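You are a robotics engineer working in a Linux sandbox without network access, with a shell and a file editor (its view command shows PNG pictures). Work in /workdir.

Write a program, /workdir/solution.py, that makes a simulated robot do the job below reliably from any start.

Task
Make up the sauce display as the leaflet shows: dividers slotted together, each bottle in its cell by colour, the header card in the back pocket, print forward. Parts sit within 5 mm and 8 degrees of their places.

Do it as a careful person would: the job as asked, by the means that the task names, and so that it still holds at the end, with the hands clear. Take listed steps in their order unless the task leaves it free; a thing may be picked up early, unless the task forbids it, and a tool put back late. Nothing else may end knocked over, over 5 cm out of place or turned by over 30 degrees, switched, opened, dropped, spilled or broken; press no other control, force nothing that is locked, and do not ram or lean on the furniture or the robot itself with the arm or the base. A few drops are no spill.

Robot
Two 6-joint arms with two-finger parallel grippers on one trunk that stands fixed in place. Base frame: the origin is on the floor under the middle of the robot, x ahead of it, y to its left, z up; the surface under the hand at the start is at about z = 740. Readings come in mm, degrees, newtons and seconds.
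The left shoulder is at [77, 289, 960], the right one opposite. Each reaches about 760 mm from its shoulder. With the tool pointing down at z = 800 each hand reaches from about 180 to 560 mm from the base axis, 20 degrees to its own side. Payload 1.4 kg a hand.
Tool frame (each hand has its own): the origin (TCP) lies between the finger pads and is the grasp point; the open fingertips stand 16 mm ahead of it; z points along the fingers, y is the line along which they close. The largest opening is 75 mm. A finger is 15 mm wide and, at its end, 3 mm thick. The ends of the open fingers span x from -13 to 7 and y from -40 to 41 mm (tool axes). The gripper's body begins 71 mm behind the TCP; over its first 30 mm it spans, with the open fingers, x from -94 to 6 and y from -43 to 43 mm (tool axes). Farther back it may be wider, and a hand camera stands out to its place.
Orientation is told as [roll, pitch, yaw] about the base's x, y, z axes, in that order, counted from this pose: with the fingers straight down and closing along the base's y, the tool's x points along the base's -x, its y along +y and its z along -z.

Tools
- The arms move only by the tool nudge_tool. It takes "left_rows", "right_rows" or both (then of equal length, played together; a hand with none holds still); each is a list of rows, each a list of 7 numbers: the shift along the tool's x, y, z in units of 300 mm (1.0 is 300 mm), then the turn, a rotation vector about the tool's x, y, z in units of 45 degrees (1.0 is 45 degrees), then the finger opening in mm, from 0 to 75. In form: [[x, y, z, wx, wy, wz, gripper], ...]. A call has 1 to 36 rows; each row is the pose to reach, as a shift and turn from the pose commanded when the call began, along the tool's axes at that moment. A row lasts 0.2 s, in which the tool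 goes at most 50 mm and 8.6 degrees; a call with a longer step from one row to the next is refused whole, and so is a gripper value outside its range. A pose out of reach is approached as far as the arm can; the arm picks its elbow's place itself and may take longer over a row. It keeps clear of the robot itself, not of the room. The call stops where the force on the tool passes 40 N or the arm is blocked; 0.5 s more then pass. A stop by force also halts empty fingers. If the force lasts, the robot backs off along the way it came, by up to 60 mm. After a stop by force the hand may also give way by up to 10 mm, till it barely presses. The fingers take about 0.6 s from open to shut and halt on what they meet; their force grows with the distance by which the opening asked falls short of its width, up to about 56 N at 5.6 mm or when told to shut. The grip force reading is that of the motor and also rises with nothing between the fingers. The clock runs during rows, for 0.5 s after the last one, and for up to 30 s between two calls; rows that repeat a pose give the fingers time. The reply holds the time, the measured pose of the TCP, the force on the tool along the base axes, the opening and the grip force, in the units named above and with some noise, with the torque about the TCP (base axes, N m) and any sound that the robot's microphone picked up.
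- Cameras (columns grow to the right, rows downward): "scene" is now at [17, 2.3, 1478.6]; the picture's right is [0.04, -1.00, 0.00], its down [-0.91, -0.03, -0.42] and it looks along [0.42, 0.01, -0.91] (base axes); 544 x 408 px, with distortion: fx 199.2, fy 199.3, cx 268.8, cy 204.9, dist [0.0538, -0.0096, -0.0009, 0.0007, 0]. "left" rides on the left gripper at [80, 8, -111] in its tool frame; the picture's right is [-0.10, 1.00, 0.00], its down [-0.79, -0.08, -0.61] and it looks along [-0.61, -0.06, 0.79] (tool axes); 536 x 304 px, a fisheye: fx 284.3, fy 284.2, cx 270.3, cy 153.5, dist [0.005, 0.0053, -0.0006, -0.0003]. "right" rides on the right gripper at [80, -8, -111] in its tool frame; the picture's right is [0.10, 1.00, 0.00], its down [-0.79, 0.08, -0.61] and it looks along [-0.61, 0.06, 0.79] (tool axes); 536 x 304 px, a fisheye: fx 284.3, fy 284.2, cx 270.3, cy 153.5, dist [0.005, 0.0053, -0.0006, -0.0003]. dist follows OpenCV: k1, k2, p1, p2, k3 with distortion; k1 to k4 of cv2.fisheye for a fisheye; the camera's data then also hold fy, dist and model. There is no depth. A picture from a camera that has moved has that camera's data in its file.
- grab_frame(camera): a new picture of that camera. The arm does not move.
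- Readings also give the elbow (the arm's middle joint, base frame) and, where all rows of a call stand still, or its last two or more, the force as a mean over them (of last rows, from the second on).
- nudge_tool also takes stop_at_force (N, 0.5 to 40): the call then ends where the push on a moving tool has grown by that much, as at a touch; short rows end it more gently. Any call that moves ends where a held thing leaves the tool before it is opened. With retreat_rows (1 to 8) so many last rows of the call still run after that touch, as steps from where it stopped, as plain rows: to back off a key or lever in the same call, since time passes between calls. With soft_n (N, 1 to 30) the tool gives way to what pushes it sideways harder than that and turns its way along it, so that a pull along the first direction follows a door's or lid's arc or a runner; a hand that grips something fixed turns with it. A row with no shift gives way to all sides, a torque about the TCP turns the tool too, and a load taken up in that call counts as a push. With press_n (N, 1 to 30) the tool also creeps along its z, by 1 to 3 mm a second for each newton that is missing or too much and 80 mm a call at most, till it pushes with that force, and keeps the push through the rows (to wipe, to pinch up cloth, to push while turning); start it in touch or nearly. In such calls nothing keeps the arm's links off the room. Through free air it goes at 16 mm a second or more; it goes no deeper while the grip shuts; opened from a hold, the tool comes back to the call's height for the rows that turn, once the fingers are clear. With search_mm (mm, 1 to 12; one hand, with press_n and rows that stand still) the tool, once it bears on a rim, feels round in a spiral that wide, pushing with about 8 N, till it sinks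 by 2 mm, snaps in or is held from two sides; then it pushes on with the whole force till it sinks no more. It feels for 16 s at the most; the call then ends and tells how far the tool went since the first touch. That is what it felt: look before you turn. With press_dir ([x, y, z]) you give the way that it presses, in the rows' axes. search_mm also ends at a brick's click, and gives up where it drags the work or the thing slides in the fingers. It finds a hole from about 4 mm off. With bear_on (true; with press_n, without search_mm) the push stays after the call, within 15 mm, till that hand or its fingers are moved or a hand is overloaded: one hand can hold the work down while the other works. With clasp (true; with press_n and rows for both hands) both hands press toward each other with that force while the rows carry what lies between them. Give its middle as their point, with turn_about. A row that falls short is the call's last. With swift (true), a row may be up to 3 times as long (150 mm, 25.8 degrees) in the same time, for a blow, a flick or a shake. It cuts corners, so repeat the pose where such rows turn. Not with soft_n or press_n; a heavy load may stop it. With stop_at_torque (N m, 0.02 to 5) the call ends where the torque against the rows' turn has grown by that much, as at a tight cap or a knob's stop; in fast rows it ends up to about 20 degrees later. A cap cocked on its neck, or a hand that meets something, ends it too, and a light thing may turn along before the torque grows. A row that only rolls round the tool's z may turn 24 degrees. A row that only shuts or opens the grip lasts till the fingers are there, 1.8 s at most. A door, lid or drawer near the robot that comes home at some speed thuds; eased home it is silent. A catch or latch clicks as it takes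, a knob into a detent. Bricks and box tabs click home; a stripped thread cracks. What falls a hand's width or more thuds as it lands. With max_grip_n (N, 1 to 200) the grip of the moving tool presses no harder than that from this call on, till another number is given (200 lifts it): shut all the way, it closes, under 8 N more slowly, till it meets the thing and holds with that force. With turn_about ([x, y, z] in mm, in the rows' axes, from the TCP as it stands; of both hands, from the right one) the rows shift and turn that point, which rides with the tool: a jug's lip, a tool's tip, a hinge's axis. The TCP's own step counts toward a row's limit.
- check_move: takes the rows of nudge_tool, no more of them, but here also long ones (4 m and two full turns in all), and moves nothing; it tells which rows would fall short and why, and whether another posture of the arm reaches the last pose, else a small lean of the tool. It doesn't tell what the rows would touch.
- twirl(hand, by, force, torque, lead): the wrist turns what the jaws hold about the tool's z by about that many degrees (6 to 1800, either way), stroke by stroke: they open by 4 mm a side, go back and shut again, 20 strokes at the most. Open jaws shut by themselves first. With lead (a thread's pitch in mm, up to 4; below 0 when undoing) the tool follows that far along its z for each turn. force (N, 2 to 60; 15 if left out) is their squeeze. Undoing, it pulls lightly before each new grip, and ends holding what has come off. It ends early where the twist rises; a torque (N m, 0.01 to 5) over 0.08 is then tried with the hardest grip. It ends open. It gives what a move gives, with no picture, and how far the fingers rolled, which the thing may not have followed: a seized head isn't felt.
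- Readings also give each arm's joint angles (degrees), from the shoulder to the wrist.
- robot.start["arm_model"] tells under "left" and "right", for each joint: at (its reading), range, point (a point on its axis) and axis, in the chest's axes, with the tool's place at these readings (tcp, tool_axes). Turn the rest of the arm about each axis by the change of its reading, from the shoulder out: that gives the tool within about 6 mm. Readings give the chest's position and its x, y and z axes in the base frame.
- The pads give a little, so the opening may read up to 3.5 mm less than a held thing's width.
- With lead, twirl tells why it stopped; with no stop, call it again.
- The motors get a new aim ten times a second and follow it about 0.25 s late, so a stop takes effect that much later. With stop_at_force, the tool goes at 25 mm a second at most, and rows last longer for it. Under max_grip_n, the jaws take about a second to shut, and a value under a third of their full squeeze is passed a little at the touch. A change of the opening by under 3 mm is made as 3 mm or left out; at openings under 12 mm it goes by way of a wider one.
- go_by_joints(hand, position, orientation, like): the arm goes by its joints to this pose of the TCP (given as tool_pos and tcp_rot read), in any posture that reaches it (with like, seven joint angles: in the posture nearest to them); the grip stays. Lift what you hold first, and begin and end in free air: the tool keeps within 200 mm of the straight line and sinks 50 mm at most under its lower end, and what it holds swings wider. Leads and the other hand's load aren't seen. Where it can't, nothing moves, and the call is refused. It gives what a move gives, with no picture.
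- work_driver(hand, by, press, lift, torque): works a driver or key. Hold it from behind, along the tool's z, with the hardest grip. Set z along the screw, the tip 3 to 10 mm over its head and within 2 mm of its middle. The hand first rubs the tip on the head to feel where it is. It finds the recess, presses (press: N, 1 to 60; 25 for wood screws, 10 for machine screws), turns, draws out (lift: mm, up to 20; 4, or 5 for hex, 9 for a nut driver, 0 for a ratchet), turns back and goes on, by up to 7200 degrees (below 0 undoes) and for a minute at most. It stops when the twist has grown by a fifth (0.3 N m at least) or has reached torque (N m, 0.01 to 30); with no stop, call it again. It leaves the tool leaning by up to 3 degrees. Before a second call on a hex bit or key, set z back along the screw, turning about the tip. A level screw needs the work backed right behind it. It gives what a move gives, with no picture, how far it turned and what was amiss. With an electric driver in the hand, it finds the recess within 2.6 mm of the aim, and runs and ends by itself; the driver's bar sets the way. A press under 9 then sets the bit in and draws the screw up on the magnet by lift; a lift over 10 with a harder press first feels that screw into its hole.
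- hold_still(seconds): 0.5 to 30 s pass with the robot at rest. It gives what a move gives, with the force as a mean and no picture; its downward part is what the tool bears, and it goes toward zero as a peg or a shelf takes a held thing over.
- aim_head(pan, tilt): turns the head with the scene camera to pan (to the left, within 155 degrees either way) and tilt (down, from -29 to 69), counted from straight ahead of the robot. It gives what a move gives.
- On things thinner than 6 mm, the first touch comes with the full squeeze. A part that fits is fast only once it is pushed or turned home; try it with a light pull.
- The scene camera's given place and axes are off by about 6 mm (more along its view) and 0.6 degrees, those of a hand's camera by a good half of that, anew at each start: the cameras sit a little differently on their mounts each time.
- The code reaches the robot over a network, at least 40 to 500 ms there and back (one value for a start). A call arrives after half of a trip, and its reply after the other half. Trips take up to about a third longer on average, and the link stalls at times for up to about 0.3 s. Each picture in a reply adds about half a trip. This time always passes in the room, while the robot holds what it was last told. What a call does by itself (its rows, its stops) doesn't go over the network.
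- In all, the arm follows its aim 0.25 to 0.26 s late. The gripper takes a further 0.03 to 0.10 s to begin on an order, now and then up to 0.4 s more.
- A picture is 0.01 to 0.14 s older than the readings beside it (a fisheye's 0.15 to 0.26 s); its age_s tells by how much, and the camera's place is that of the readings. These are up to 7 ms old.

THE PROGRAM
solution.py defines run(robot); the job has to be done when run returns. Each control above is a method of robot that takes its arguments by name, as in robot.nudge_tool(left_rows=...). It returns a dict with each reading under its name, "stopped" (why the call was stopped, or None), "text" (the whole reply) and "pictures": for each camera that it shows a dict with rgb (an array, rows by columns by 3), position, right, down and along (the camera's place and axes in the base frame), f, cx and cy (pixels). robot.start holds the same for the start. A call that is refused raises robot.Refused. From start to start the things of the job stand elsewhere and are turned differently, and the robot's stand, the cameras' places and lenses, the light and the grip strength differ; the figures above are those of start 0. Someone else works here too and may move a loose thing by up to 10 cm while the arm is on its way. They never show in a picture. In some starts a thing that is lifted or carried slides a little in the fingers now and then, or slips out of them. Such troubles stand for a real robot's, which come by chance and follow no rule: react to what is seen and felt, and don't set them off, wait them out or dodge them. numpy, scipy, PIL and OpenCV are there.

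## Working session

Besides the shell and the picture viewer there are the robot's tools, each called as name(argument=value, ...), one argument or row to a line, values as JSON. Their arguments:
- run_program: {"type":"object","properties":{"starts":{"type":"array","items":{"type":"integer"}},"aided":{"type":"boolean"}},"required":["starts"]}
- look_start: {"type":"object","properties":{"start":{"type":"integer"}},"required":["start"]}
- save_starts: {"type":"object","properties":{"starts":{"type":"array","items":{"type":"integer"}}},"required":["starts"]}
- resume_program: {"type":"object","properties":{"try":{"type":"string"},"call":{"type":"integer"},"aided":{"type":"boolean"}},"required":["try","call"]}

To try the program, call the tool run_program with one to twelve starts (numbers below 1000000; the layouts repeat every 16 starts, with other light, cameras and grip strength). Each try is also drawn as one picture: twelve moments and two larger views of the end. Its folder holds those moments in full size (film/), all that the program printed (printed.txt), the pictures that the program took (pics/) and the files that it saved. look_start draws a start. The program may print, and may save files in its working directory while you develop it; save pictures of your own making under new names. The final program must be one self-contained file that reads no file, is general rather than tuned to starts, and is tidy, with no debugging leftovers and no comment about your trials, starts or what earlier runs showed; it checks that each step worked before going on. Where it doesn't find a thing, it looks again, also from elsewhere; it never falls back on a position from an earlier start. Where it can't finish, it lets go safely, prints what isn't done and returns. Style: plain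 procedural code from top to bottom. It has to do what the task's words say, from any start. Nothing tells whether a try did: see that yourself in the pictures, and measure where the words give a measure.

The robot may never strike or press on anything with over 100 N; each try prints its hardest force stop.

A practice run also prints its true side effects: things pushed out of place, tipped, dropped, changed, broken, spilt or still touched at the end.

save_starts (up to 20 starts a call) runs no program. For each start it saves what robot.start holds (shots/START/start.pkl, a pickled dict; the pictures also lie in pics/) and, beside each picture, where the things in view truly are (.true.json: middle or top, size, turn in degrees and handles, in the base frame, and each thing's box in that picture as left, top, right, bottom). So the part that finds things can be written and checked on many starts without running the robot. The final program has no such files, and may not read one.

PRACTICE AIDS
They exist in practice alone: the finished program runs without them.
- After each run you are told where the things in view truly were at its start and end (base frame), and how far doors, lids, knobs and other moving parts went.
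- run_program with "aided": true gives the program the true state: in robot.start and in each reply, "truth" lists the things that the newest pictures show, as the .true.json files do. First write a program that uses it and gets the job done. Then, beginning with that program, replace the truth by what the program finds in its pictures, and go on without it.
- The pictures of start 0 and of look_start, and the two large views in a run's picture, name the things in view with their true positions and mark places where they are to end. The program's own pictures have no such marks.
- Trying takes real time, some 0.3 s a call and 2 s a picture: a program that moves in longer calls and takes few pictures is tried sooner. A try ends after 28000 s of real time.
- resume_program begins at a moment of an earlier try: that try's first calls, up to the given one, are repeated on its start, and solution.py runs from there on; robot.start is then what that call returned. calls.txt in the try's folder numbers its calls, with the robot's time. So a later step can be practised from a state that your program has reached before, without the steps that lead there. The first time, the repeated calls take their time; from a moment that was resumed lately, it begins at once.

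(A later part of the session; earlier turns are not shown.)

View /workdir/tmp/o.png

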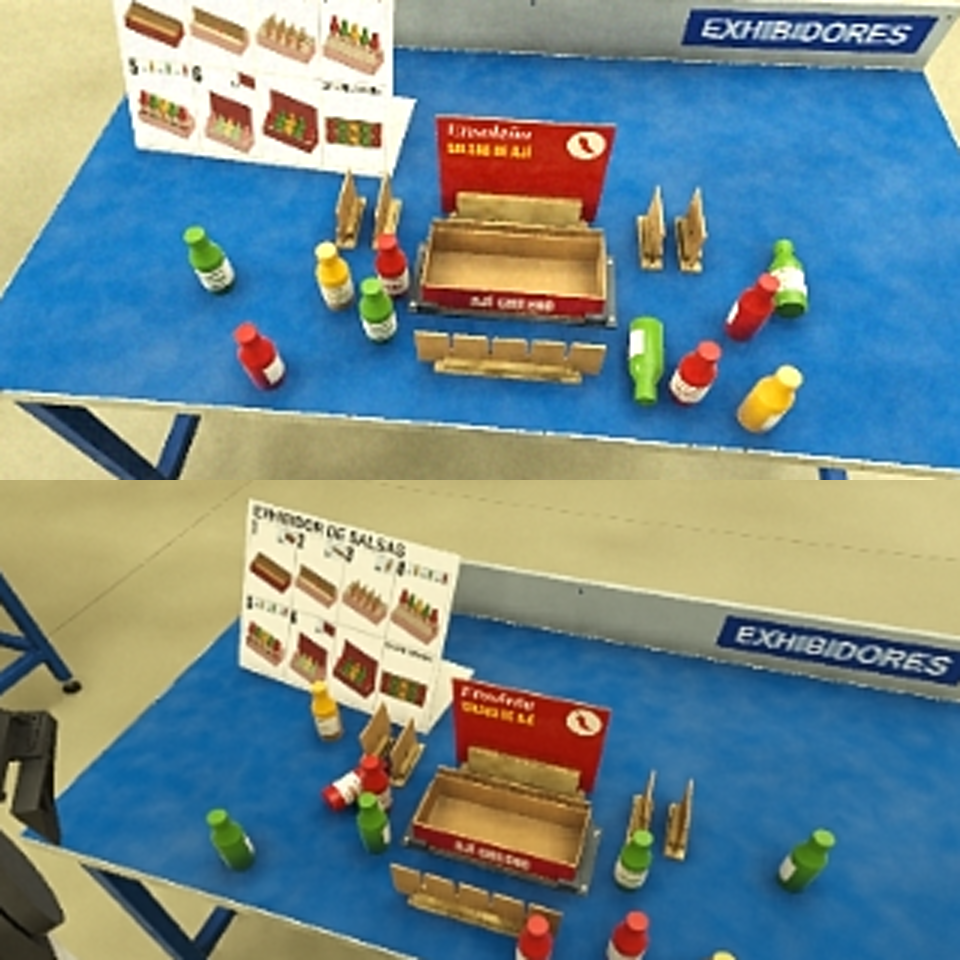

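```bash
cd /workdir; wc -l src/*.py; cat build.py; cat src/a_base.py src/b_model.py
```

```text
   94 src/a_base.py
  127 src/b_model.py
  195 src/c_vision.py
  122 src/d_arm.py
  186 src/e_look.py
  170 src/f_move.py
   97 src/g_station.py
  148 src/h_plan.py
  339 src/i_job.py
  125 src/z_dev.py
 1603 total
# python3 build.py [final | dev [RUN CK]...]
import os,sys,glob,pickle
src=''.join(open(f).read() for f in sorted(glob.glob('/workdir/src/[a-y]_*.py'))).rstrip()+'\n'
if sys.argv[1]=='dev':
    blobs={}
    for run,k in zip(sys.argv[2::2],sys.argv[3::2]):
        d=glob.glob(f'/workdir/runs/{run}*')[0]; blob=open(f'{d}/ck_{int(k):02d}.pkl','rb').read(); n=pickle.loads(blob)[2]
        r=[r for m,_,_,r in pickle.load(open(d+'/log.pkl','rb'))[0] if m==n][0]
        key=tuple(map(float,r['left_tool_pos'] if 'left_tool_pos' in r else list(r['pictures'].values())[0]['position'])); blobs[key]=blob; print('resume',d,'call',n,key)
    src+=f'\n_RESUME = {blobs!r}\n_ONLY = {os.environ.get("ONLY","")!r}\n'+open('/workdir/src/z_dev.py').read()
open('/workdir/solution.py','w').write(src); compile(src,'solution.py','exec')
"""Make up the sauce display: dividers, two rows of bottles, header card.

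All poses are 4x4 matrices in the bench frame: its origin is on the bench top under
the middle of the tray, x points to the tray's back, y to its left, z up (mm, degrees).
The pictures are matched against a model of the work station. That tells where the
hands truly are and how a part sits in the fingers.
"""
from functools import cache
from itertools import product
from types import SimpleNamespace

import cv2
import numpy as np
from scipy.ndimage import gaussian_filter1d
from scipy.spatial.distance import cdist
from scipy.spatial.transform import Rotation

SIDE = {"left": 1, "right": -1}
OTHER = {"left": "right", "right": "left"}
BENCH_Z = 740.0
PITCH = 47.4                    # from cell to cell
FLOOR, RIM, POCKET_RIM = 9.5, 57.5, 69.5
POCKET_X = 51.2
STAND_FLOOR = 6.0
DIVIDER_H, CARD_H, BOTTLE_H = 68.0, 185.0, 112.0
LEAFLET_ROW = ("red", "green", "yellow", "green", "red")


class Trouble(Exception):
    """A step did not work out."""


# ---------------------------------------------------------------- poses

def shift(x=0.0, y=0.0, z=0.0):
    pose = np.eye(4)
    pose[:3, 3] = x, y, z
    return pose


def turn(axis, angle):
    cos, sin = np.cos(np.radians(angle)), np.sin(np.radians(angle))
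    i, j = {"x": (1, 2), "y": (2, 0), "z": (0, 1)}[axis]
    pose = np.eye(4)
    pose[i, i], pose[i, j], pose[j, i], pose[j, j] = cos, -sin, sin, cos
    return pose


DOWN = np.diag([-1.0, 1.0, -1.0, 1.0])
inv = np.linalg.inv
norm = np.linalg.norm


def pointing(azimuth, tilt):
    """Fingers closing level, leaning from straight down by tilt towards the azimuth."""
    return turn("z", azimuth) @ turn("y", -tilt) @ DOWN


def apply(pose, points):
    return np.asarray(points, float) @ pose[:3, :3].T + pose[:3, 3]


def displaced(pose, step):
    """The pose shifted by step[:3] and turned about its own origin by step[3:], in outer axes."""
    out = pose.copy()
    out[:3, :3] = Rotation.from_rotvec(step[3:], degrees=True).as_matrix() @ pose[:3, :3]
    out[:3, 3] += step[:3]
    return out


def motion(step, pivot):
    """The rigid motion that displaces things by a step about the pivot."""
    return displaced(shift(*pivot), step) @ shift(*-pivot)


def difference(start, end):
    """The step that displaces start to end."""
    spin = Rotation.from_matrix(end[:3, :3] @ start[:3, :3].T).as_rotvec(degrees=True)
    return np.r_[end[:3, 3] - start[:3, 3], spin]


def lever(arm):
    """Carries a small step over to a point that lies at arm from the step's origin."""
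    out = np.eye(6)
    out[:3, 3:] = np.radians(np.cross(np.eye(3), arm)).T
    return out


def spread(sigmas, pose=np.eye(4)):
    """Covariance of a step, from its standard deviations along the axes of a pose."""
    axes = np.kron(np.eye(2), pose[:3, :3])
    return axes @ np.diag(np.square(sigmas)) @ axes.T


# ---------------------------------------------------------------- shapes of things

PAINTS = {                      # colour of a face that looks up, and of one that looks sideways
    "bench": ((20, 75, 135), (20, 75, 135)),
    "board": ((205, 150, 80), (135, 88, 38)),
    "tray floor": ((185, 135, 68), (135, 88, 38)),
    "wood": ((165, 128, 58), (112, 86, 38)),
    "steel": ((66, 72, 70), (36, 42, 46)),
    "finger": ((38, 38, 36), (38, 38, 36)),
    "red": ((205, 45, 38), (150, 23, 21)),
    "green": ((95, 150, 38), (58, 107, 23)),
    "yellow": ((230, 175, 40), (185, 130, 20)),
    "backdrop": ((130, 130, 130), (130, 130, 130)),
    "unknown": ((np.nan,) * 3, (np.nan,) * 3),
}
PRINT = (115, 15, 22)


def loft(low, high, paint, printed=(), gap=5.0):
    """A convex solid between two rings of corners, with sample points along its edges."""
    low, high = np.array(low, float), np.array(high, float)
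    low2, high2 = np.roll(low, -1, 0), np.roll(high, -1, 0)
    middle = (low + high).mean(0) / 2
    lids = [np.cross(ring[1] - ring[0], ring[2] - ring[0]) for ring in (low, high)]
    normals = np.vstack([np.cross(high2 - low, high - low2), lids])
    spots = np.vstack([(low + low2 + high + high2) / 4, low[0], high[0]])
    normals *= (np.sign(((spots - middle) * normals).sum(1)) / norm(normals, axis=1))[:, None]
    colours = np.where(normals[:, 2:] > 0.7, *np.array(PAINTS[paint], float))
    colours[list(printed)] = PRINT
    starts, runs = np.vstack([low, high, low]), np.vstack([low2 - low, high2 - high, high - low])
    lengths = norm(runs, axis=1)
    counts = (lengths / gap + 0.7).astype(int) * (paint not in ("bench", "unknown"))
    edge = np.repeat(np.arange(len(counts)), counts)
    along = (np.arange(len(edge)) - (np.cumsum(counts) - counts)[edge] + 0.5) / counts[edge]
    return dict(normals=normals, offsets=(spots * normals).sum(1), colours=colours, middle=middle,
                radius=norm(np.vstack([low, high]) - middle, axis=1).max(),
                points=starts[edge] + runs[edge] * along[:, None], tangents=runs[edge] / lengths[edge, None])


def oblong(xs, ys, z):
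    (x0, x1), (y0, y1) = sorted(xs), sorted(ys)
    return [(x0, y0, z), (x0, y1, z), (x1, y1, z), (x1, y0, z)]


def block(xs, ys, zs, paint, printed=()):
    """Its faces are numbered: 0 front, 1 left, 2 back, 3 right."""
    return loft(oblong(xs, ys, zs[0]), oblong(xs, ys, zs[1]), paint, printed)


def bottle(colour, corners=28):
    """A bottle that stands on z = 0."""
    angles = np.arange(corners) * 2 * np.pi / corners
    rings = [np.c_[r * np.cos(angles), r * np.sin(angles), np.full(corners, z)] for r, z in BOTTLE_PROFILE]
    return [loft(rings[i], rings[i + 1], colour, gap=3.0) for i in (0, 1, 2, 4)]


def placed(solids, pose):
    axes, out = pose[:3, :3], []
    for solid in solids:
        normals = solid["normals"] @ axes.T
        out.append(dict(solid, normals=normals, offsets=solid["offsets"] + normals @ pose[:3, 3],
                        middle=apply(pose, solid["middle"]), points=apply(pose, solid["points"]),
                        tangents=solid["tangents"] @ axes.T))
    return out


def edge_points(solids):
    return np.vstack([solid["points"] for solid in solids])


def stand(half_length, height, foot):
    """A wooden stand that holds a board along its y."""
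    rails = [block((s * 2.3, s * 12), (-half_length, half_length), (6, height), "wood") for s in (-1, 1)]
    return rails + [block((-14, 14), (-foot, foot), (0, 5.8), "wood")]


def slotted(half_length, slots, from_top):
    """A divider along its y, standing on z = 0."""
    heights = (33.0, 62.5, DIVIDER_H) if from_top else (35.0, 5.5, 0.0)
    solid_part = (0, heights[0]) if from_top else (heights[0], DIVIDER_H)
    out = [block((-1.5, 1.5), (-half_length, half_length), solid_part, "board")]
    for a, b in zip([None] + slots, slots + [None]):
        rings = [oblong((-1.5, 1.5), (-half_length if a is None else a + w, half_length if b is None else b - w), z)
                 for w, z in zip((2.2, 2.2, 5.2), heights)]
        out += [loft(rings[0], rings[1], "board"), loft(rings[1], rings[2], "board")]
    return out


SLOTS = [PITCH * k for k in (-1.5, -0.5, 0.5, 1.5)]
LONG_STAND, CARD_STAND = shift(-130, 0, STAND_FLOOR), shift(125, 0, STAND_FLOOR)
SHORT_STANDS = [shift(95, y, STAND_FLOOR) @ turn("z", 90) for y in (-250, -195, 195, 250)]
BENCH = [block((-190, 440), (-650, 650), (-30, 0), "bench")]
LEAFLET = [loft(oblong((165, 440), (40, 650), 0), oblong((270, 440), (40, 650), 400), "unknown")]
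STATION = [block((-49, -46), (-117.2, 117.2), (6, RIM), "board", [0]),
           block((46, 49), (-117.2, 117.2), (6, RIM), "board"),
           block((53.5, 56.5), (-117.2, 117.2), (6, POCKET_RIM), "board"),
           block((-49, 56), (117.2, 120.2), (6, RIM), "board", [0, 1]),
           block((-49, 56), (-120.2, -117.2), (6, RIM), "board", [0, 3]),
           block((-46, 46), (-117.2, 117.2), (6, FLOOR - 0.1), "tray floor"),
           block((-57.5, 64.7), (-142.7, 142.7), (0, 6), "steel"),
           block((-57.5, 64.7), (120.2, 128.3), (6, 20.3), "steel"),
           block((-57.5, 64.7), (-128.3, -120.2), (6, 20.3), "steel")]
STATION += placed(stand(80, 21.2, 94), shift(-130)) + placed(stand(90, 54.3, 104), shift(125))
for place in SHORT_STANDS:
    STATION += placed(stand(35, 21.2, 49), shift(z=-STAND_FLOOR) @ place)

BOTTLE_PROFILE = [(20.5, 0), (20.5, 69.8), (10.5, 88.9), (10.5, 93.6), (12.35, 93.6), (12.35, 111.4)]
SHAPES = {"long divider": slotted(116, SLOTS, True), "short divider": slotted(45, [0.0], False),
          "header card": [block((-1.5, 1.5), (-115.5, 115.5), (0, CARD_H), "board", [0])]}
SHAPES.update({colour: bottle(colour) for colour in LEAFLET_ROW})
HEIGHTS = {"long divider": DIVIDER_H, "short divider": DIVIDER_H, "header card": CARD_H, **dict.fromkeys(LEAFLET_ROW, BOTTLE_H)}

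# One finger, level by level: z, x towards the camera, x away from it, inner y, outer y.
FINGER = [(16, 6.8, -3.7, 0.1, 2.7), (7, 6.9, -11.9, 0, 4.2), (-11, 7, -29.2, 1, 7.4), (-50, 7.1, -61.9, 3.2, 23.5)]


def gripper(opening, paint="finger", margin=0.0):
    """The fingers in the tool frame, and the body behind them."""
    out = [block((-95, 10), (-opening / 2 - 30, opening / 2 + 30), (-100, -47), "unknown"),
           block((-95, 10), (-60, 60), (-190, -66), "unknown")]
    for s in (-1, 1):
        rings = [oblong((near + margin, far - margin), (s * (opening / 2 + a - margin), s * (opening / 2 + b + margin)), z + margin)
                 for z, near, far, a, b in FINGER]
        out += [loft(a, b, paint, gap=2.0) for a, b in zip(rings, rings[1:])]
    return out
```

```bash
cd /workdir; cat src/h_plan.py
```

```text
# ---------------------------------------------------------------- choosing how to take a part

# For each kind of part: its width in the fingers, their opening before and after, the turns that leave it
# the same, the grip (N) and the height to lift it with, how far it may slide in the fingers, the arm's lag that
# tells that it bears on something, the heights over its seat at which it enters the tray and from which on
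# the tray guides it, and the holds on it, each with a measure of how little it is liked. Its course lists stops on the
# way in, from the lowest up: height, shift to the back, and, for the left arm, shift to the left, tilt and swing.
# A divider passes the tray's rim swung a little aside, which makes it shorter than the tray. The header card
# dips its near corner in front of the pocket's tall back wall, leans on that wall, enters, and then slides
# to the pocket's near end, which makes room for the far corner.
FIRM_GRIP = 30
BOARD = dict(width=3.0, opening=30, let_go=18, turns=(0, 180), skews=(0,), grip=FIRM_GRIP, lift=32, slide=12, yields=7.0)
HANDLING = {
    "long divider": SimpleNamespace(**BOARD, entry=RIM - FLOOR, guided=46, course=((12, 0, 0, 0, 0), (42, -18, 0, 0, 10)), holds=[
        (shift(0, PITCH * k, 59) @ pointing(90, tilt), (k + 2) / 3 + abs(tilt - 25) / 100)
        for k, least in ((-2, 15), (-1, 25)) for tilt in range(least, 46, 5)]),
    "short divider": SimpleNamespace(**BOARD, entry=DIVIDER_H, guided=35, course=((26, 0, 0, 0, 0), (43, 0, 0, 0, -15)), holds=[
        (shift(0, -30, 59) @ pointing(90, tilt), abs(tilt - 28) / 100) for tilt in range(10, 53, 6)]),
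    "header card": SimpleNamespace(
        width=3.0, opening=50, let_go=24, turns=(0,), skews=range(0, 25, 4), grip=10, lift=80, slide=np.inf, yields=12.0,
        entry=POCKET_RIM - FLOOR + 8, guided=46,
        course=((14, 0, 0, 0, 0), (32, 0, 2.5, -4, 0), (48, 1.5, 2.5, -4, 0), (49, 1.5, 2.5, -4, 0), (51, 2.5, -5, -4, 0),
                (61, 3, -5, -4, 0), (62, 3, -5, -4, 0), (63.5, -2, -5, -4, 0)),
        holds=[(shift(0, -s * 80, CARD_H - 28) @ pointing(90 * s, tilt), tilt / 300)
               for s in (-1, 1) for tilt in (45, 55, 65, 72, 77, 81, 85, 89)])}
HANDLING.update(dict.fromkeys(LEAFLET_ROW, SimpleNamespace(
    width=24.7, opening=62, let_go=40, turns=range(-90, 91, 15), skews=(0,), grip=FIRM_GRIP, lift=25, slide=7, yields=2.0,
    entry=DIVIDER_H, guided=0, course=((0, 0, 0, 0, 0),), holds=[
        (shift(z=105) @ pointing(0, tilt), abs(tilt - 25) / 100) for tilt in (15, 25, 32, 39, 46, 53)])))
STAND_OFF, HOVER = 60, 26
GOOD_ENOUGH = 3.2               # the cost of a plan under which no bottle is set aside for it


def opening_for(part):
    return HANDLING[part.kind].let_go if in_tray(part.pose) else HANDLING[part.kind].opening


def entry_height(kind, seat):
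    """The height over a seat, in the tray or outside it, under which a part may meet something."""
    return HANDLING[kind].entry if in_tray(seat) else HANDLING[kind].lift - 12


def over(arm, kind, seat, rise):
    """Where a part should be on its way in, at a height over its seat."""
    heights, *columns = np.transpose(HANDLING[kind].course) * in_tray(seat)
    back, aside, tilt, swing = (np.interp(rise, heights, column) for column in columns)
    side = SIDE[arm.hand]
    return displaced(seat, np.array([back, aside * side, rise, tilt * side, 0, swing * side]))


def hovering(arm, kind, seat):
    return over(arm, kind, seat, entry_height(kind, seat) + HOVER)


def grasp_pose(part, hold, angle, skew):
    """The tool at its hold on the part, which is turned by an angle that leaves it the same.
    A skew swings the fingers round, to reach farther."""
    grasp = part.pose @ turn("z", angle) @ hold
    return motion(np.r_[0, 0, 0, 0, 0, -skew * np.sign(grasp[1, 2])], apply(grasp, (0, 0, -10))) @ grasp


def best_seat(job, arm, kind, seat, hold, around):
    """The least strain of setting a part in, and its seat turned to suit."""
    options = []
    for angle in HANDLING[kind].turns:
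        turned = seat @ turn("z", angle)
        poses = [turned, shift(z=45) @ turned, hovering(arm, kind, turned)]
        options.append((strain(job, arm, [pose @ hold for pose in poses], HANDLING[kind].let_go, around), turned))
    return min(options, key=lambda option: option[0])


def ways_to_take(job, arm, part, hold, around):
    """The plans for taking the part by this hold. After a mishap chance has a say, so that another is tried."""
    way, plans = HANDLING[part.kind], []
    for angle, skew in product(way.turns, way.skews):
        grasp = grasp_pose(part, hold, angle, skew)
        cost = strain(job, arm, [grasp, shift(z=way.lift + 5) @ grasp, grasp @ shift(z=-STAND_OFF)], opening_for(part), around)
        cost += skew / 20 + job.dice.uniform(0, 0.3 * job.mishaps)
        plans.append(SimpleNamespace(cost=cost, arm=arm, part=part, hold=hold, angle=angle, skew=skew))
    return plans


def choose(job, parts, seat):
    """The part, arm and hold that get one of these like parts to the seat with the least strain."""
    plans = [SimpleNamespace(cost=np.inf)]
    for arm, (hold, dislike) in product(free_arms(job), HANDLING[parts[0].kind].holds):
        placing, turned = best_seat(job, arm, parts[0].kind, seat, hold, obstacles(job, arm))
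        for part in parts if placing < np.inf else []:
            side = SIDE[arm.hand]
            crossing = 4 * (part.pose[1, 3] * seat[1, 3] < -100) + (part.pose[1, 3] * side < -50) + (seat[1, 3] * side < -10) / 4
            for plan in ways_to_take(job, arm, part, hold, obstacles(job, arm, part)):
                plan.cost, plan.seat = plan.cost + placing + dislike + crossing, turned
                plans.append(plan)
    return min(plans, key=lambda plan: plan.cost)


def second_hand(job, plan):
    """The other hand's plan for the header card's far end. Held askew by one hand, the card binds in its deep stand."""
    arm = job.arms[OTHER[plan.arm.hand]]
    holds = [hold for hold, _ in HANDLING[plan.part.kind].holds if hold[1, 3] != plan.hold[1, 3]]
    aid = min((p for hold in holds for p in ways_to_take(job, arm, plan.part, hold, obstacles(job, arm, plan.part))), key=lambda p: p.cost)
    if aid.cost == np.inf:
        raise Trouble("the second hand does not reach the card")
    return aid


def clearing_plan(job, parts, seat, cost):
    """The plan that sets aside one of the bottles that are in the way, or None if that gains little."""
    def cost_without(bottles, *instead):
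        return choose(SimpleNamespace(**{**vars(job), "parts": all_but(job, *bottles) + list(instead)}), parts, seat).cost

    hindering = [other for other in all_but(job, *parts) if is_bottle(other) and not other.done]
    least = cost_without(hindering)
    if not least < cost - 1:
        return None
    wanted = min(cost - 1, max(least + 0.7, GOOD_ENOUGH))
    for other in sorted(hindering, key=lambda other: -min(norm((other.pose - part.pose)[:2, 3]) for part in parts)):
        rest = [bottle for bottle in hindering if bottle is not other]
        if cost_without(rest) < wanted:
            hindering = rest
    for other in hindering:
        spots = np.array([(x, y * np.sign(other.pose[1, 3])) for x in range(-160, 41, 20) for y in range(200, 441, 20)])
        room = cdist(spots, edge_points(STATION + solids_of(job.parts))[:, :2]).min(1)
        for _ in range(6):
            spot = spots[room.argmax()]
            plan = choose(job, [other], shift(*spot))
            if room.max() > 38 and plan.cost < GOOD_ENOUGH and cost_without(hindering, new_part(other.kind, shift(*spot))) < wanted + 0.2:
                return plan
            room[norm(spots - spot, axis=1) < 35] = 0
    return None


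def watch(job, helper, plan):
    """Brings the free hand to where its camera sees the part go in, clear of the working arm."""
    around, kind = obstacles(job, helper), plan.part.kind
    hover = hovering(plan.arm, kind, plan.seat)
    work = [grasp_pose(plan.part, plan.hold, plan.angle, plan.skew), plan.seat @ plan.hold, hover @ plan.hold]
    midway = shift(*(plan.seat - plan.part.pose)[:3, 3] / 2) @ plan.part.pose
    spots = [shift(z=rise) @ pose for pose in (plan.part.pose, midway, plan.seat) for rise in (0, 60, 120)]
    around.balls = np.vstack([arm_balls(job, plan.arm, joints_at(job, plan.arm, pose), 75) for pose in work]
                             + [part_balls(kind, pose) for pose in spots])
    around.berth += 22
    hiding = solids_of(all_but(job, plan.part)) + placed(gripper(HANDLING[kind].width), hover @ plan.hold)
    for joints in viewpoints(job, helper, new_part(kind, shift(z=-10) @ hover), around, hiding)[:1]:
        helper.opening = 75
        travel(job, helper, joints)
```

```bash
cd /workdir; cat src/i_job.py
```

```text
# ---------------------------------------------------------------- taking a part and setting it in

# Where to aim, across and along the part, from one try at setting it in to the next.
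NUDGES = [(0, 0), (0, 0), (1.2, 1.8), (-1.2, -1.8), (-1.2, 1.8), (1.2, -1.8), (0, 3), (0, -3)]


def both_views(job, arm):
    return [look(job, arm), look(job, job.arms[OTHER[arm.hand]])]


def waiting_guesses(part):
    """Where a part may be that waits on the bench, or in its stand, which leaves it room to lean."""
    if is_bottle(part):
        return [(part.pose, spread([12, 12, 0.7, 0.3, 0.3, 0.01]))]
    leaning = [part.pose @ turn("y", lean) for lean in (0, 3, -3, 6, -6)]
    return [(part.pose, spread([0.7, 4, 0.7, 0.3, 0.7, 0.3], part.pose))] + [(pose, spread([1.5, 6, 1, 0.5, 2, 0.7], pose)) for pose in leaning]


def sight_load(job, arm, views):
    """Measures how the part sits in the fingers, where it may have slid down. Gives by how much it has."""
    part, tool = arm.load, tool_pose(job, arm)
    carry = lever(pivot_of(part) - tool[:3, 3])
    guesses = [(part.pose, [1.5, 0.7, 1.5, 0.5, 1.5, 0.5]), (part.pose, [5, 0.7, 5, 0.5, 5, 0.5])]
    guesses += [(shift(z=-slid) @ tool @ arm.first_grip, [4, 1, 4, 3, 4, 3]) for slid in (0, 7, 14, 21)]
    locate(job, views, part, [(pose, carry @ (spread(sigmas, tool) + tool_doubt(job, arm)) @ carry.T) for pose, sigmas in guesses])
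    arm.grip = inv(tool) @ part.pose
    return inv(arm.grip)[2, 3] - inv(arm.first_grip)[2, 3]


def close_in(job, plan):
    """Brings the open fingers round the part, looking at it on the way."""
    arm, part = plan.arm, plan.part
    arm.opening = opening_for(part)
    travel(job, arm, joints_at(job, arm, grasp_pose(part, plan.hold, plan.angle, plan.skew) @ shift(z=-STAND_OFF)))
    for back in (34, 14, 6, 0):
        if back > 10:
            if not any(locate(job, [look(job, a)], part, waiting_guesses(part)) for a in (arm, job.arms[OTHER[arm.hand]])) and not part.confirmed:
                raise Trouble("the part is not where it was")
        ease(job, arm, grasp_pose(part, plan.hold, plan.angle, plan.skew) @ shift(z=-back))


def hand_over(job, plan, aid):
    """Both hands bring the card near the tray, where the first can turn square to it. Then the second lets go."""
    near = new_part(plan.part.kind, shift(16, 0, 84) @ plan.seat)
    goals = [(plan.arm, near.pose @ plan.hold), (aid.arm, grasp_pose(near, aid.hold, 0, aid.skew))]
    for stages_left in (3, 2, 1):
        glide(job, [(arm, step_to(job, arm, goal) / stages_left) for arm, goal in goals], 12)
    set_fingers(job, plan.arm, 0, max_grip_n=FIRM_GRIP)
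    set_fingers(job, aid.arm, HANDLING[near.kind].opening)
    ease(job, aid.arm, tool_pose(job, aid.arm) @ shift(z=-75))
    watch(job, aid.arm, plan)


def lift_out(job, arms, height):
    """Lifts a gripped part in stages. An arm that is held back also draws towards the robot, which
    wedges a board in its stand. So the aim leads away from the robot, and more so where the part sticks."""
    starts, risen, lead, aim = [arm.reading for arm in arms], 0, 3, 5
    for _ in range(8):
        aim = min(aim + height - risen, risen + 37)
        glide(job, [(arm, difference(arm.aim, shift(lead, 0, aim) @ start)) for arm, start in zip(arms, starts)], 12)
        before, risen = risen, min((arm.reading - start)[2, 3] for arm, start in zip(arms, starts))
        if risen > height - 9:
            return
        lead += 4 * (risen < before + 8)
    glide(job, [(arm, difference(arm.aim, start)) for arm, start in zip(arms, starts)], 8)
    raise Trouble("the part binds where it stands")


def take(job, plan):
    """Grips the part, lifts it clear, and checks that it is held well."""
    arm, part, way = plan.arm, plan.part, HANDLING[plan.part.kind]
    plans = [plan, second_hand(job, plan)] if part.kind == "header card" else [plan]
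    arms = [each.arm for each in plans]
    for each in plans:
        close_in(job, each)
    for each in plans:
        set_fingers(job, each.arm, 0, max_grip_n=way.grip)
        if not way.width - 2 < each.arm.gap < way.width + 5 + each.skew:
            raise Trouble("the fingers missed the part")
    part.origin, gripped = part.pose @ turn("z", plan.angle), tool_pose(job, arm)
    lift_out(job, arms, way.lift)
    off = difference(np.eye(4), inv(gripped) @ part.origin @ plan.hold)
    arm.grip = arm.first_grip = displaced(np.eye(4), off * (1, 0, 1, 0, 1, 0)) @ inv(plan.hold)
    arm.load, part.pose, part.settled, part.confirmed = part, tool_pose(job, arm) @ arm.grip, False, False
    if len(plans) > 1:
        hand_over(job, *plans)
    if sight_load(job, arm, both_views(job, arm)) > way.slide:
        raise Trouble("the part has slid in the fingers")
    short = part.origin[2, 3] + way.lift - edge_points(solids_of([part]))[:, 2].min()
    if short > 8 and not is_bottle(part):
        rise_by(job, arm, short)


def show_load(job, arm, seat):
    """Holds the part in front of the tray, where the other hand's camera sees it past its shut fingers."""
    helper, around, options = job.arms[OTHER[arm.hand]], obstacles(job, arm), []
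    for x, y, z in product((-112, -135), range(-80, 81, 20), (28, 42, 56)):
        part = new_part(arm.load.kind, shift(x, y - seat[1, 3], z) @ seat)
        tool = part.pose @ inv(arm.grip)
        seen = in_view(job, helper, tool_pose(job, helper), helper.gap, part, placed(gripper(arm.gap), tool))
        options.append((strain(job, arm, [tool], arm.gap, around) - 4 * seen, tool))
    cost, tool = min(options, key=lambda option: option[0])
    if cost < np.inf:
        travel(job, arm, joints_at(job, arm, tool))
        sight_load(job, arm, both_views(job, arm))


def cell_offset(job, seat, views):
    """Measures the dividers round a cell, which have some play, and gives the way from the seat to the cell's middle."""
    dividers = [part for part in job.parts if part.done and not is_bottle(part)]
    for part in dividers:
        if part.kind == "long divider":
            locate(job, views, part, [(part.seat, spread([0.8, 0.8, 0.1, 0.1, 0.8, 0.4], part.seat))])
        elif abs(part.seat[1, 3] - seat[1, 3]) < PITCH:
            swings = (difference(part.seat, part.pose)[5], 0, 7, -7, 14, -14)
            locate(job, views, part, [(part.seat @ turn("z", a), spread([0.8, 0.7, 0.1, 0.3, 0.8, 3], part.seat)) for a in swings])
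    ways = np.vstack([np.eye(3)[:2], -np.eye(3)[:2]])
    return cast(STATION + solids_of(dividers), np.array([*seat[:2, 3], RIM - 2]), ways)[0] @ ways / 2


def lower(job, arm, seat, nudge):
    """Lowers the part in small steps until it is down or bears on something; True if it is in its seat.
    Each step steers it back to its course, but a board only until the tray guides it."""
    part, way, entry = arm.load, HANDLING[arm.load.kind], entry_height(arm.load.kind, seat)
    inside, looks, stops = min(entry, RIM - FLOOR) - 2, [entry + 14, np.inf], [-9] + [stop[0] for stop in way.course if stop[0]]
    goal, offset, stuck = tool_pose(job, arm), np.zeros(3), False
    for _ in range(45):
        if looks and part.pose[2, 3] - seat[2, 3] < looks[-1]:
            views = both_views(job, arm)
            sight_load(job, arm, views)
            offset = seat[:3, :2] @ nudge + (cell_offset(job, seat, views) if is_bottle(part) and in_tray(seat) else 0)
            looks.pop()
        rise, start = part.pose[2, 3] - seat[2, 3], tool_pose(job, arm)
        if rise < 1.2 or stuck and arm.reading[2, 3] - arm.aim[2, 3] > way.yields + 5 * (3 < rise < inside - 20):
            break
        aside = norm((over(arm, part.kind, seat, rise) - part.pose)[:2, 3] + offset[:2])
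        drop = 2 if entry + 1 < rise < entry + 9 and aside > 1.2 else min(rise + 1.5, 5.5 if rise > 36 or rise < 12 else 9)
        if in_tray(seat) and rise - drop < stops[-1]:
            drop = rise - stops.pop()
        if rise < min(way.guided, inside) or stuck and rise < entry + 1:
            start = shift(z=start[2, 3] - goal[2, 3]) @ goal
        goal = shift(*offset * np.interp(rise, (inside - 30, inside - 6), (0, 1))) @ over(arm, part.kind, seat, rise - drop) @ inv(arm.grip)
        glide(job, [(arm, difference(reading_for(job, arm, start), reading_for(job, arm, goal)))], 8)
        stuck = drop >= 2 and part.pose[2, 3] - seat[2, 3] > rise - drop / 2
    if (4 if is_bottle(part) else -9) < part.pose[2, 3] - seat[2, 3] < inside - 20:
        sight_load(job, arm, both_views(job, arm))
    return part.pose[2, 3] - seat[2, 3] <= 4


def set_in(job, arm, seat):
    part, hover = arm.load, hovering(arm, arm.load.kind, seat)
    for nudge in NUDGES:
        if norm((part.pose - seat)[:2, 3]) > 12 or part.pose[2, 3] > hover[2, 3] - HOVER:
            if not free_arms(job) and not is_bottle(part) and in_tray(seat):
                show_load(job, arm, seat)
            travel(job, arm, joints_at(job, arm, hover @ inv(arm.grip)))
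        if lower(job, arm, seat, nudge):
            return
        rise_by(job, arm, hover[2, 3] + 10 - part.pose[2, 3])
    raise Trouble("the part does not go in")


def let_go(job, arm):
    part, arm.load = arm.load, None
    part.settled = True
    set_fingers(job, arm, HANDLING[part.kind].let_go)
    rise_by(job, arm, 40)


def seated_doubt(seat):
    return spread([2, 2, 1, 1.5, 1.5, 1], seat)


def is_seated(job, part, seat):
    """After mishaps, less is asked: at last no more than the task does."""
    middle = shift(z=HEIGHTS[part.kind] / 2)
    off = difference(seat @ middle, part.pose @ middle)
    return norm(off[:2]) < (3.4 + 0.4 * job.mishaps if in_tray(seat) else 12) and off[2] < 4 and norm(off[3:5]) < 7


def deliver(job, plan):
    """Sets the held part in and checks it. The long divider can't stand alone, so its hand stays until a short one crosses it."""
    arm, helper, part = plan.arm, job.arms[OTHER[plan.arm.hand]], plan.part
    set_in(job, arm, plan.seat)
    if part.kind != "long divider":
        let_go(job, arm)
    if helper.load and part.kind == "short divider":
        let_go(job, helper)
    guesses = [(part.pose, seated_doubt(plan.seat))]
    if not (locate(job, both_views(job, arm), part, guesses) and is_seated(job, part, plan.seat)):
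        look_round(job, part, guesses)
    if not is_seated(job, part, plan.seat):
        raise Trouble("the part does not stand in its place")


def carry_out(job, plan):
    job.plan, helper = plan, job.arms[OTHER[plan.arm.hand]]
    if not helper.load:
        watch(job, helper, plan)
    take(job, plan)
    deliver(job, plan)


def put(job, kind, seat):
    """Sets a part of this kind in its seat, after setting aside bottles that are in the way."""
    for set_aside in range(5):
        if len(free_arms(job)) == 2:
            survey(job)
        parts = [part for part in job.parts if part.kind == kind and part.settled and not part.done]
        if not parts:
            raise Trouble("no such part is to be seen")
        parts = [part for part in parts if in_tray(part.pose)] or parts
        plan = choose(job, parts, seat)
        clearing = set_aside < 4 and plan.cost > GOOD_ENOUGH and clearing_plan(job, parts, seat, plan.cost)
        if not clearing:
            break
        carry_out(job, clearing)
    if plan.cost == np.inf:
        job.elbow_room = max(job.elbow_room - 15, 0)
        raise Trouble("the part is not within reach")
    carry_out(job, plan)


# ---------------------------------------------------------------- after a mishap

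def put_back(job, arm):
    set_in(job, arm, arm.load.origin)
    let_go(job, arm)


def free_hands(job):
    """Lifts the empty hands clear, and puts a part that is still held back where it came from.
    The header card stays in the hand, as one hand does not reach its stand."""
    for arm in job.arms.values():
        if arm.load and arm.gap < HANDLING[arm.load.kind].width / 3:
            arm.load = None
        if arm.load:
            set_fingers(job, arm, 0, max_grip_n=FIRM_GRIP)
    for arm in free_arms(job):
        if arm.opening == 0 or tool_pose(job, arm)[2, 3] < 200:
            set_fingers(job, arm, max(arm.opening, min(arm.gap + 15, 62)))
            rise_by(job, arm, 35)
    for arm in job.arms.values():
        if arm.load and not arm.load.done and arm.load.kind != "header card":
            put_back(job, arm)


def take_stock(job):
    """Finds out where the part that was last handled has got to. True if it has dropped into its seat."""
    part, seat = job.plan.part, job.plan.seat
    if not part.settled and norm((part.pose - seat)[:2, 3]) < 30 and look_round(job, part, [(seat, seated_doubt(seat))]):
        part.settled = True
        return in_tray(seat) and is_seated(job, part, seat)
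    if not is_bottle(part) and not part.done:
        part.pose = part.pose if part.settled else part.origin
        part.settled = part.confirmed = look_round(job, part, waiting_guesses(part))
    return False


# ---------------------------------------------------------------- the job

def leaflet_steps():
    """What goes where, in the leaflet's order."""
    steps = [("long divider", 0, 0)] + [("short divider", 0, SLOTS[i]) for i in (0, 3, 1, 2)]
    steps += [(LEAFLET_ROW[i], x, (2 - i) * PITCH) for x in (PITCH / 2, -PITCH / 2) for i in (2, 1, 3, 0, 4)]
    return steps + [("header card", POCKET_X, 0)]


def seat_of(job, kind, x, y):
    """The place of a part in the tray. The slots go with the long divider, counted from the end that isn't held."""
    if kind == "short divider":
        return shift(x, y * job.lead + job.parts[0].pose[1, 3], FLOOR) @ turn("z", 90)
    return shift(x, y, FLOOR)


def do_step(job, kind, x, y):
    job.plan = None
    for job.mishaps in range(6):
        try:
            if job.mishaps:
                free_hands(job)
            if job.plan and job.plan.arm.load is job.plan.part:
                watch(job, job.arms[OTHER[job.plan.arm.hand]], job.plan)
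                deliver(job, job.plan)
            elif not (job.plan and take_stock(job)):
                put(job, kind, seat_of(job, kind, x, y))
            job.plan.part.done, job.plan.part.seat = True, job.plan.seat
            if kind == "long divider":
                job.lead = SIDE[job.plan.arm.hand]
            return
        except Trouble as trouble:
            print(f"{kind}: {trouble}")
    raise Trouble("too many mishaps")


def new_job(robot):
    parts = [new_part("long divider", LONG_STAND), new_part("header card", CARD_STAND)]
    parts += [new_part("short divider", pose) for pose in SHORT_STANDS]
    arms = {hand: new_arm(hand, robot.start["pictures"][hand]) for hand in SIDE}
    return SimpleNamespace(robot=robot, base=np.eye(4), arms=arms, parts=parts, elbow_room=50, dice=np.random.default_rng(0))


def set_up(job):
    take_readings(job, job.robot.start)
    for arm in job.arms.values():
        arm.aim = arm.reading
        follow(job, arm, [arm.joints, joints_for(arm.hand, shift(z=max(0, 1010 - arm.reading[2, 3])) @ arm.reading), parked(arm)])
    find_station(job)
    survey(job)
    for arm in job.arms.values():
        calibrate(job, arm)


def withdraw(job):
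    """Sets down whatever a hand still holds, and parks the arms."""
    for arm in sorted(job.arms.values(), key=lambda arm: bool(arm.load and arm.load.done)):
        try:
            if arm.load and not arm.load.done:
                put_back(job, arm)
        except Trouble:
            lower(job, arm, shift(z=-arm.load.pose[2, 3]) @ arm.load.pose, NUDGES[0])
        if arm.load:
            let_go(job, arm)
        travel(job, arm, parked(arm))


def run(robot):
    job, steps = new_job(robot), leaflet_steps()
    try:
        set_up(job)
        while steps:
            do_step(job, *steps[0])
            steps.pop(0)
    except Trouble as trouble:
        print(f"Stopped: {trouble}. Not in the tray: {', '.join(kind for kind, _, _ in steps)}")
    try:
        withdraw(job)
    except Trouble as trouble:
        print(f"The hands are not clear: {trouble}")
```

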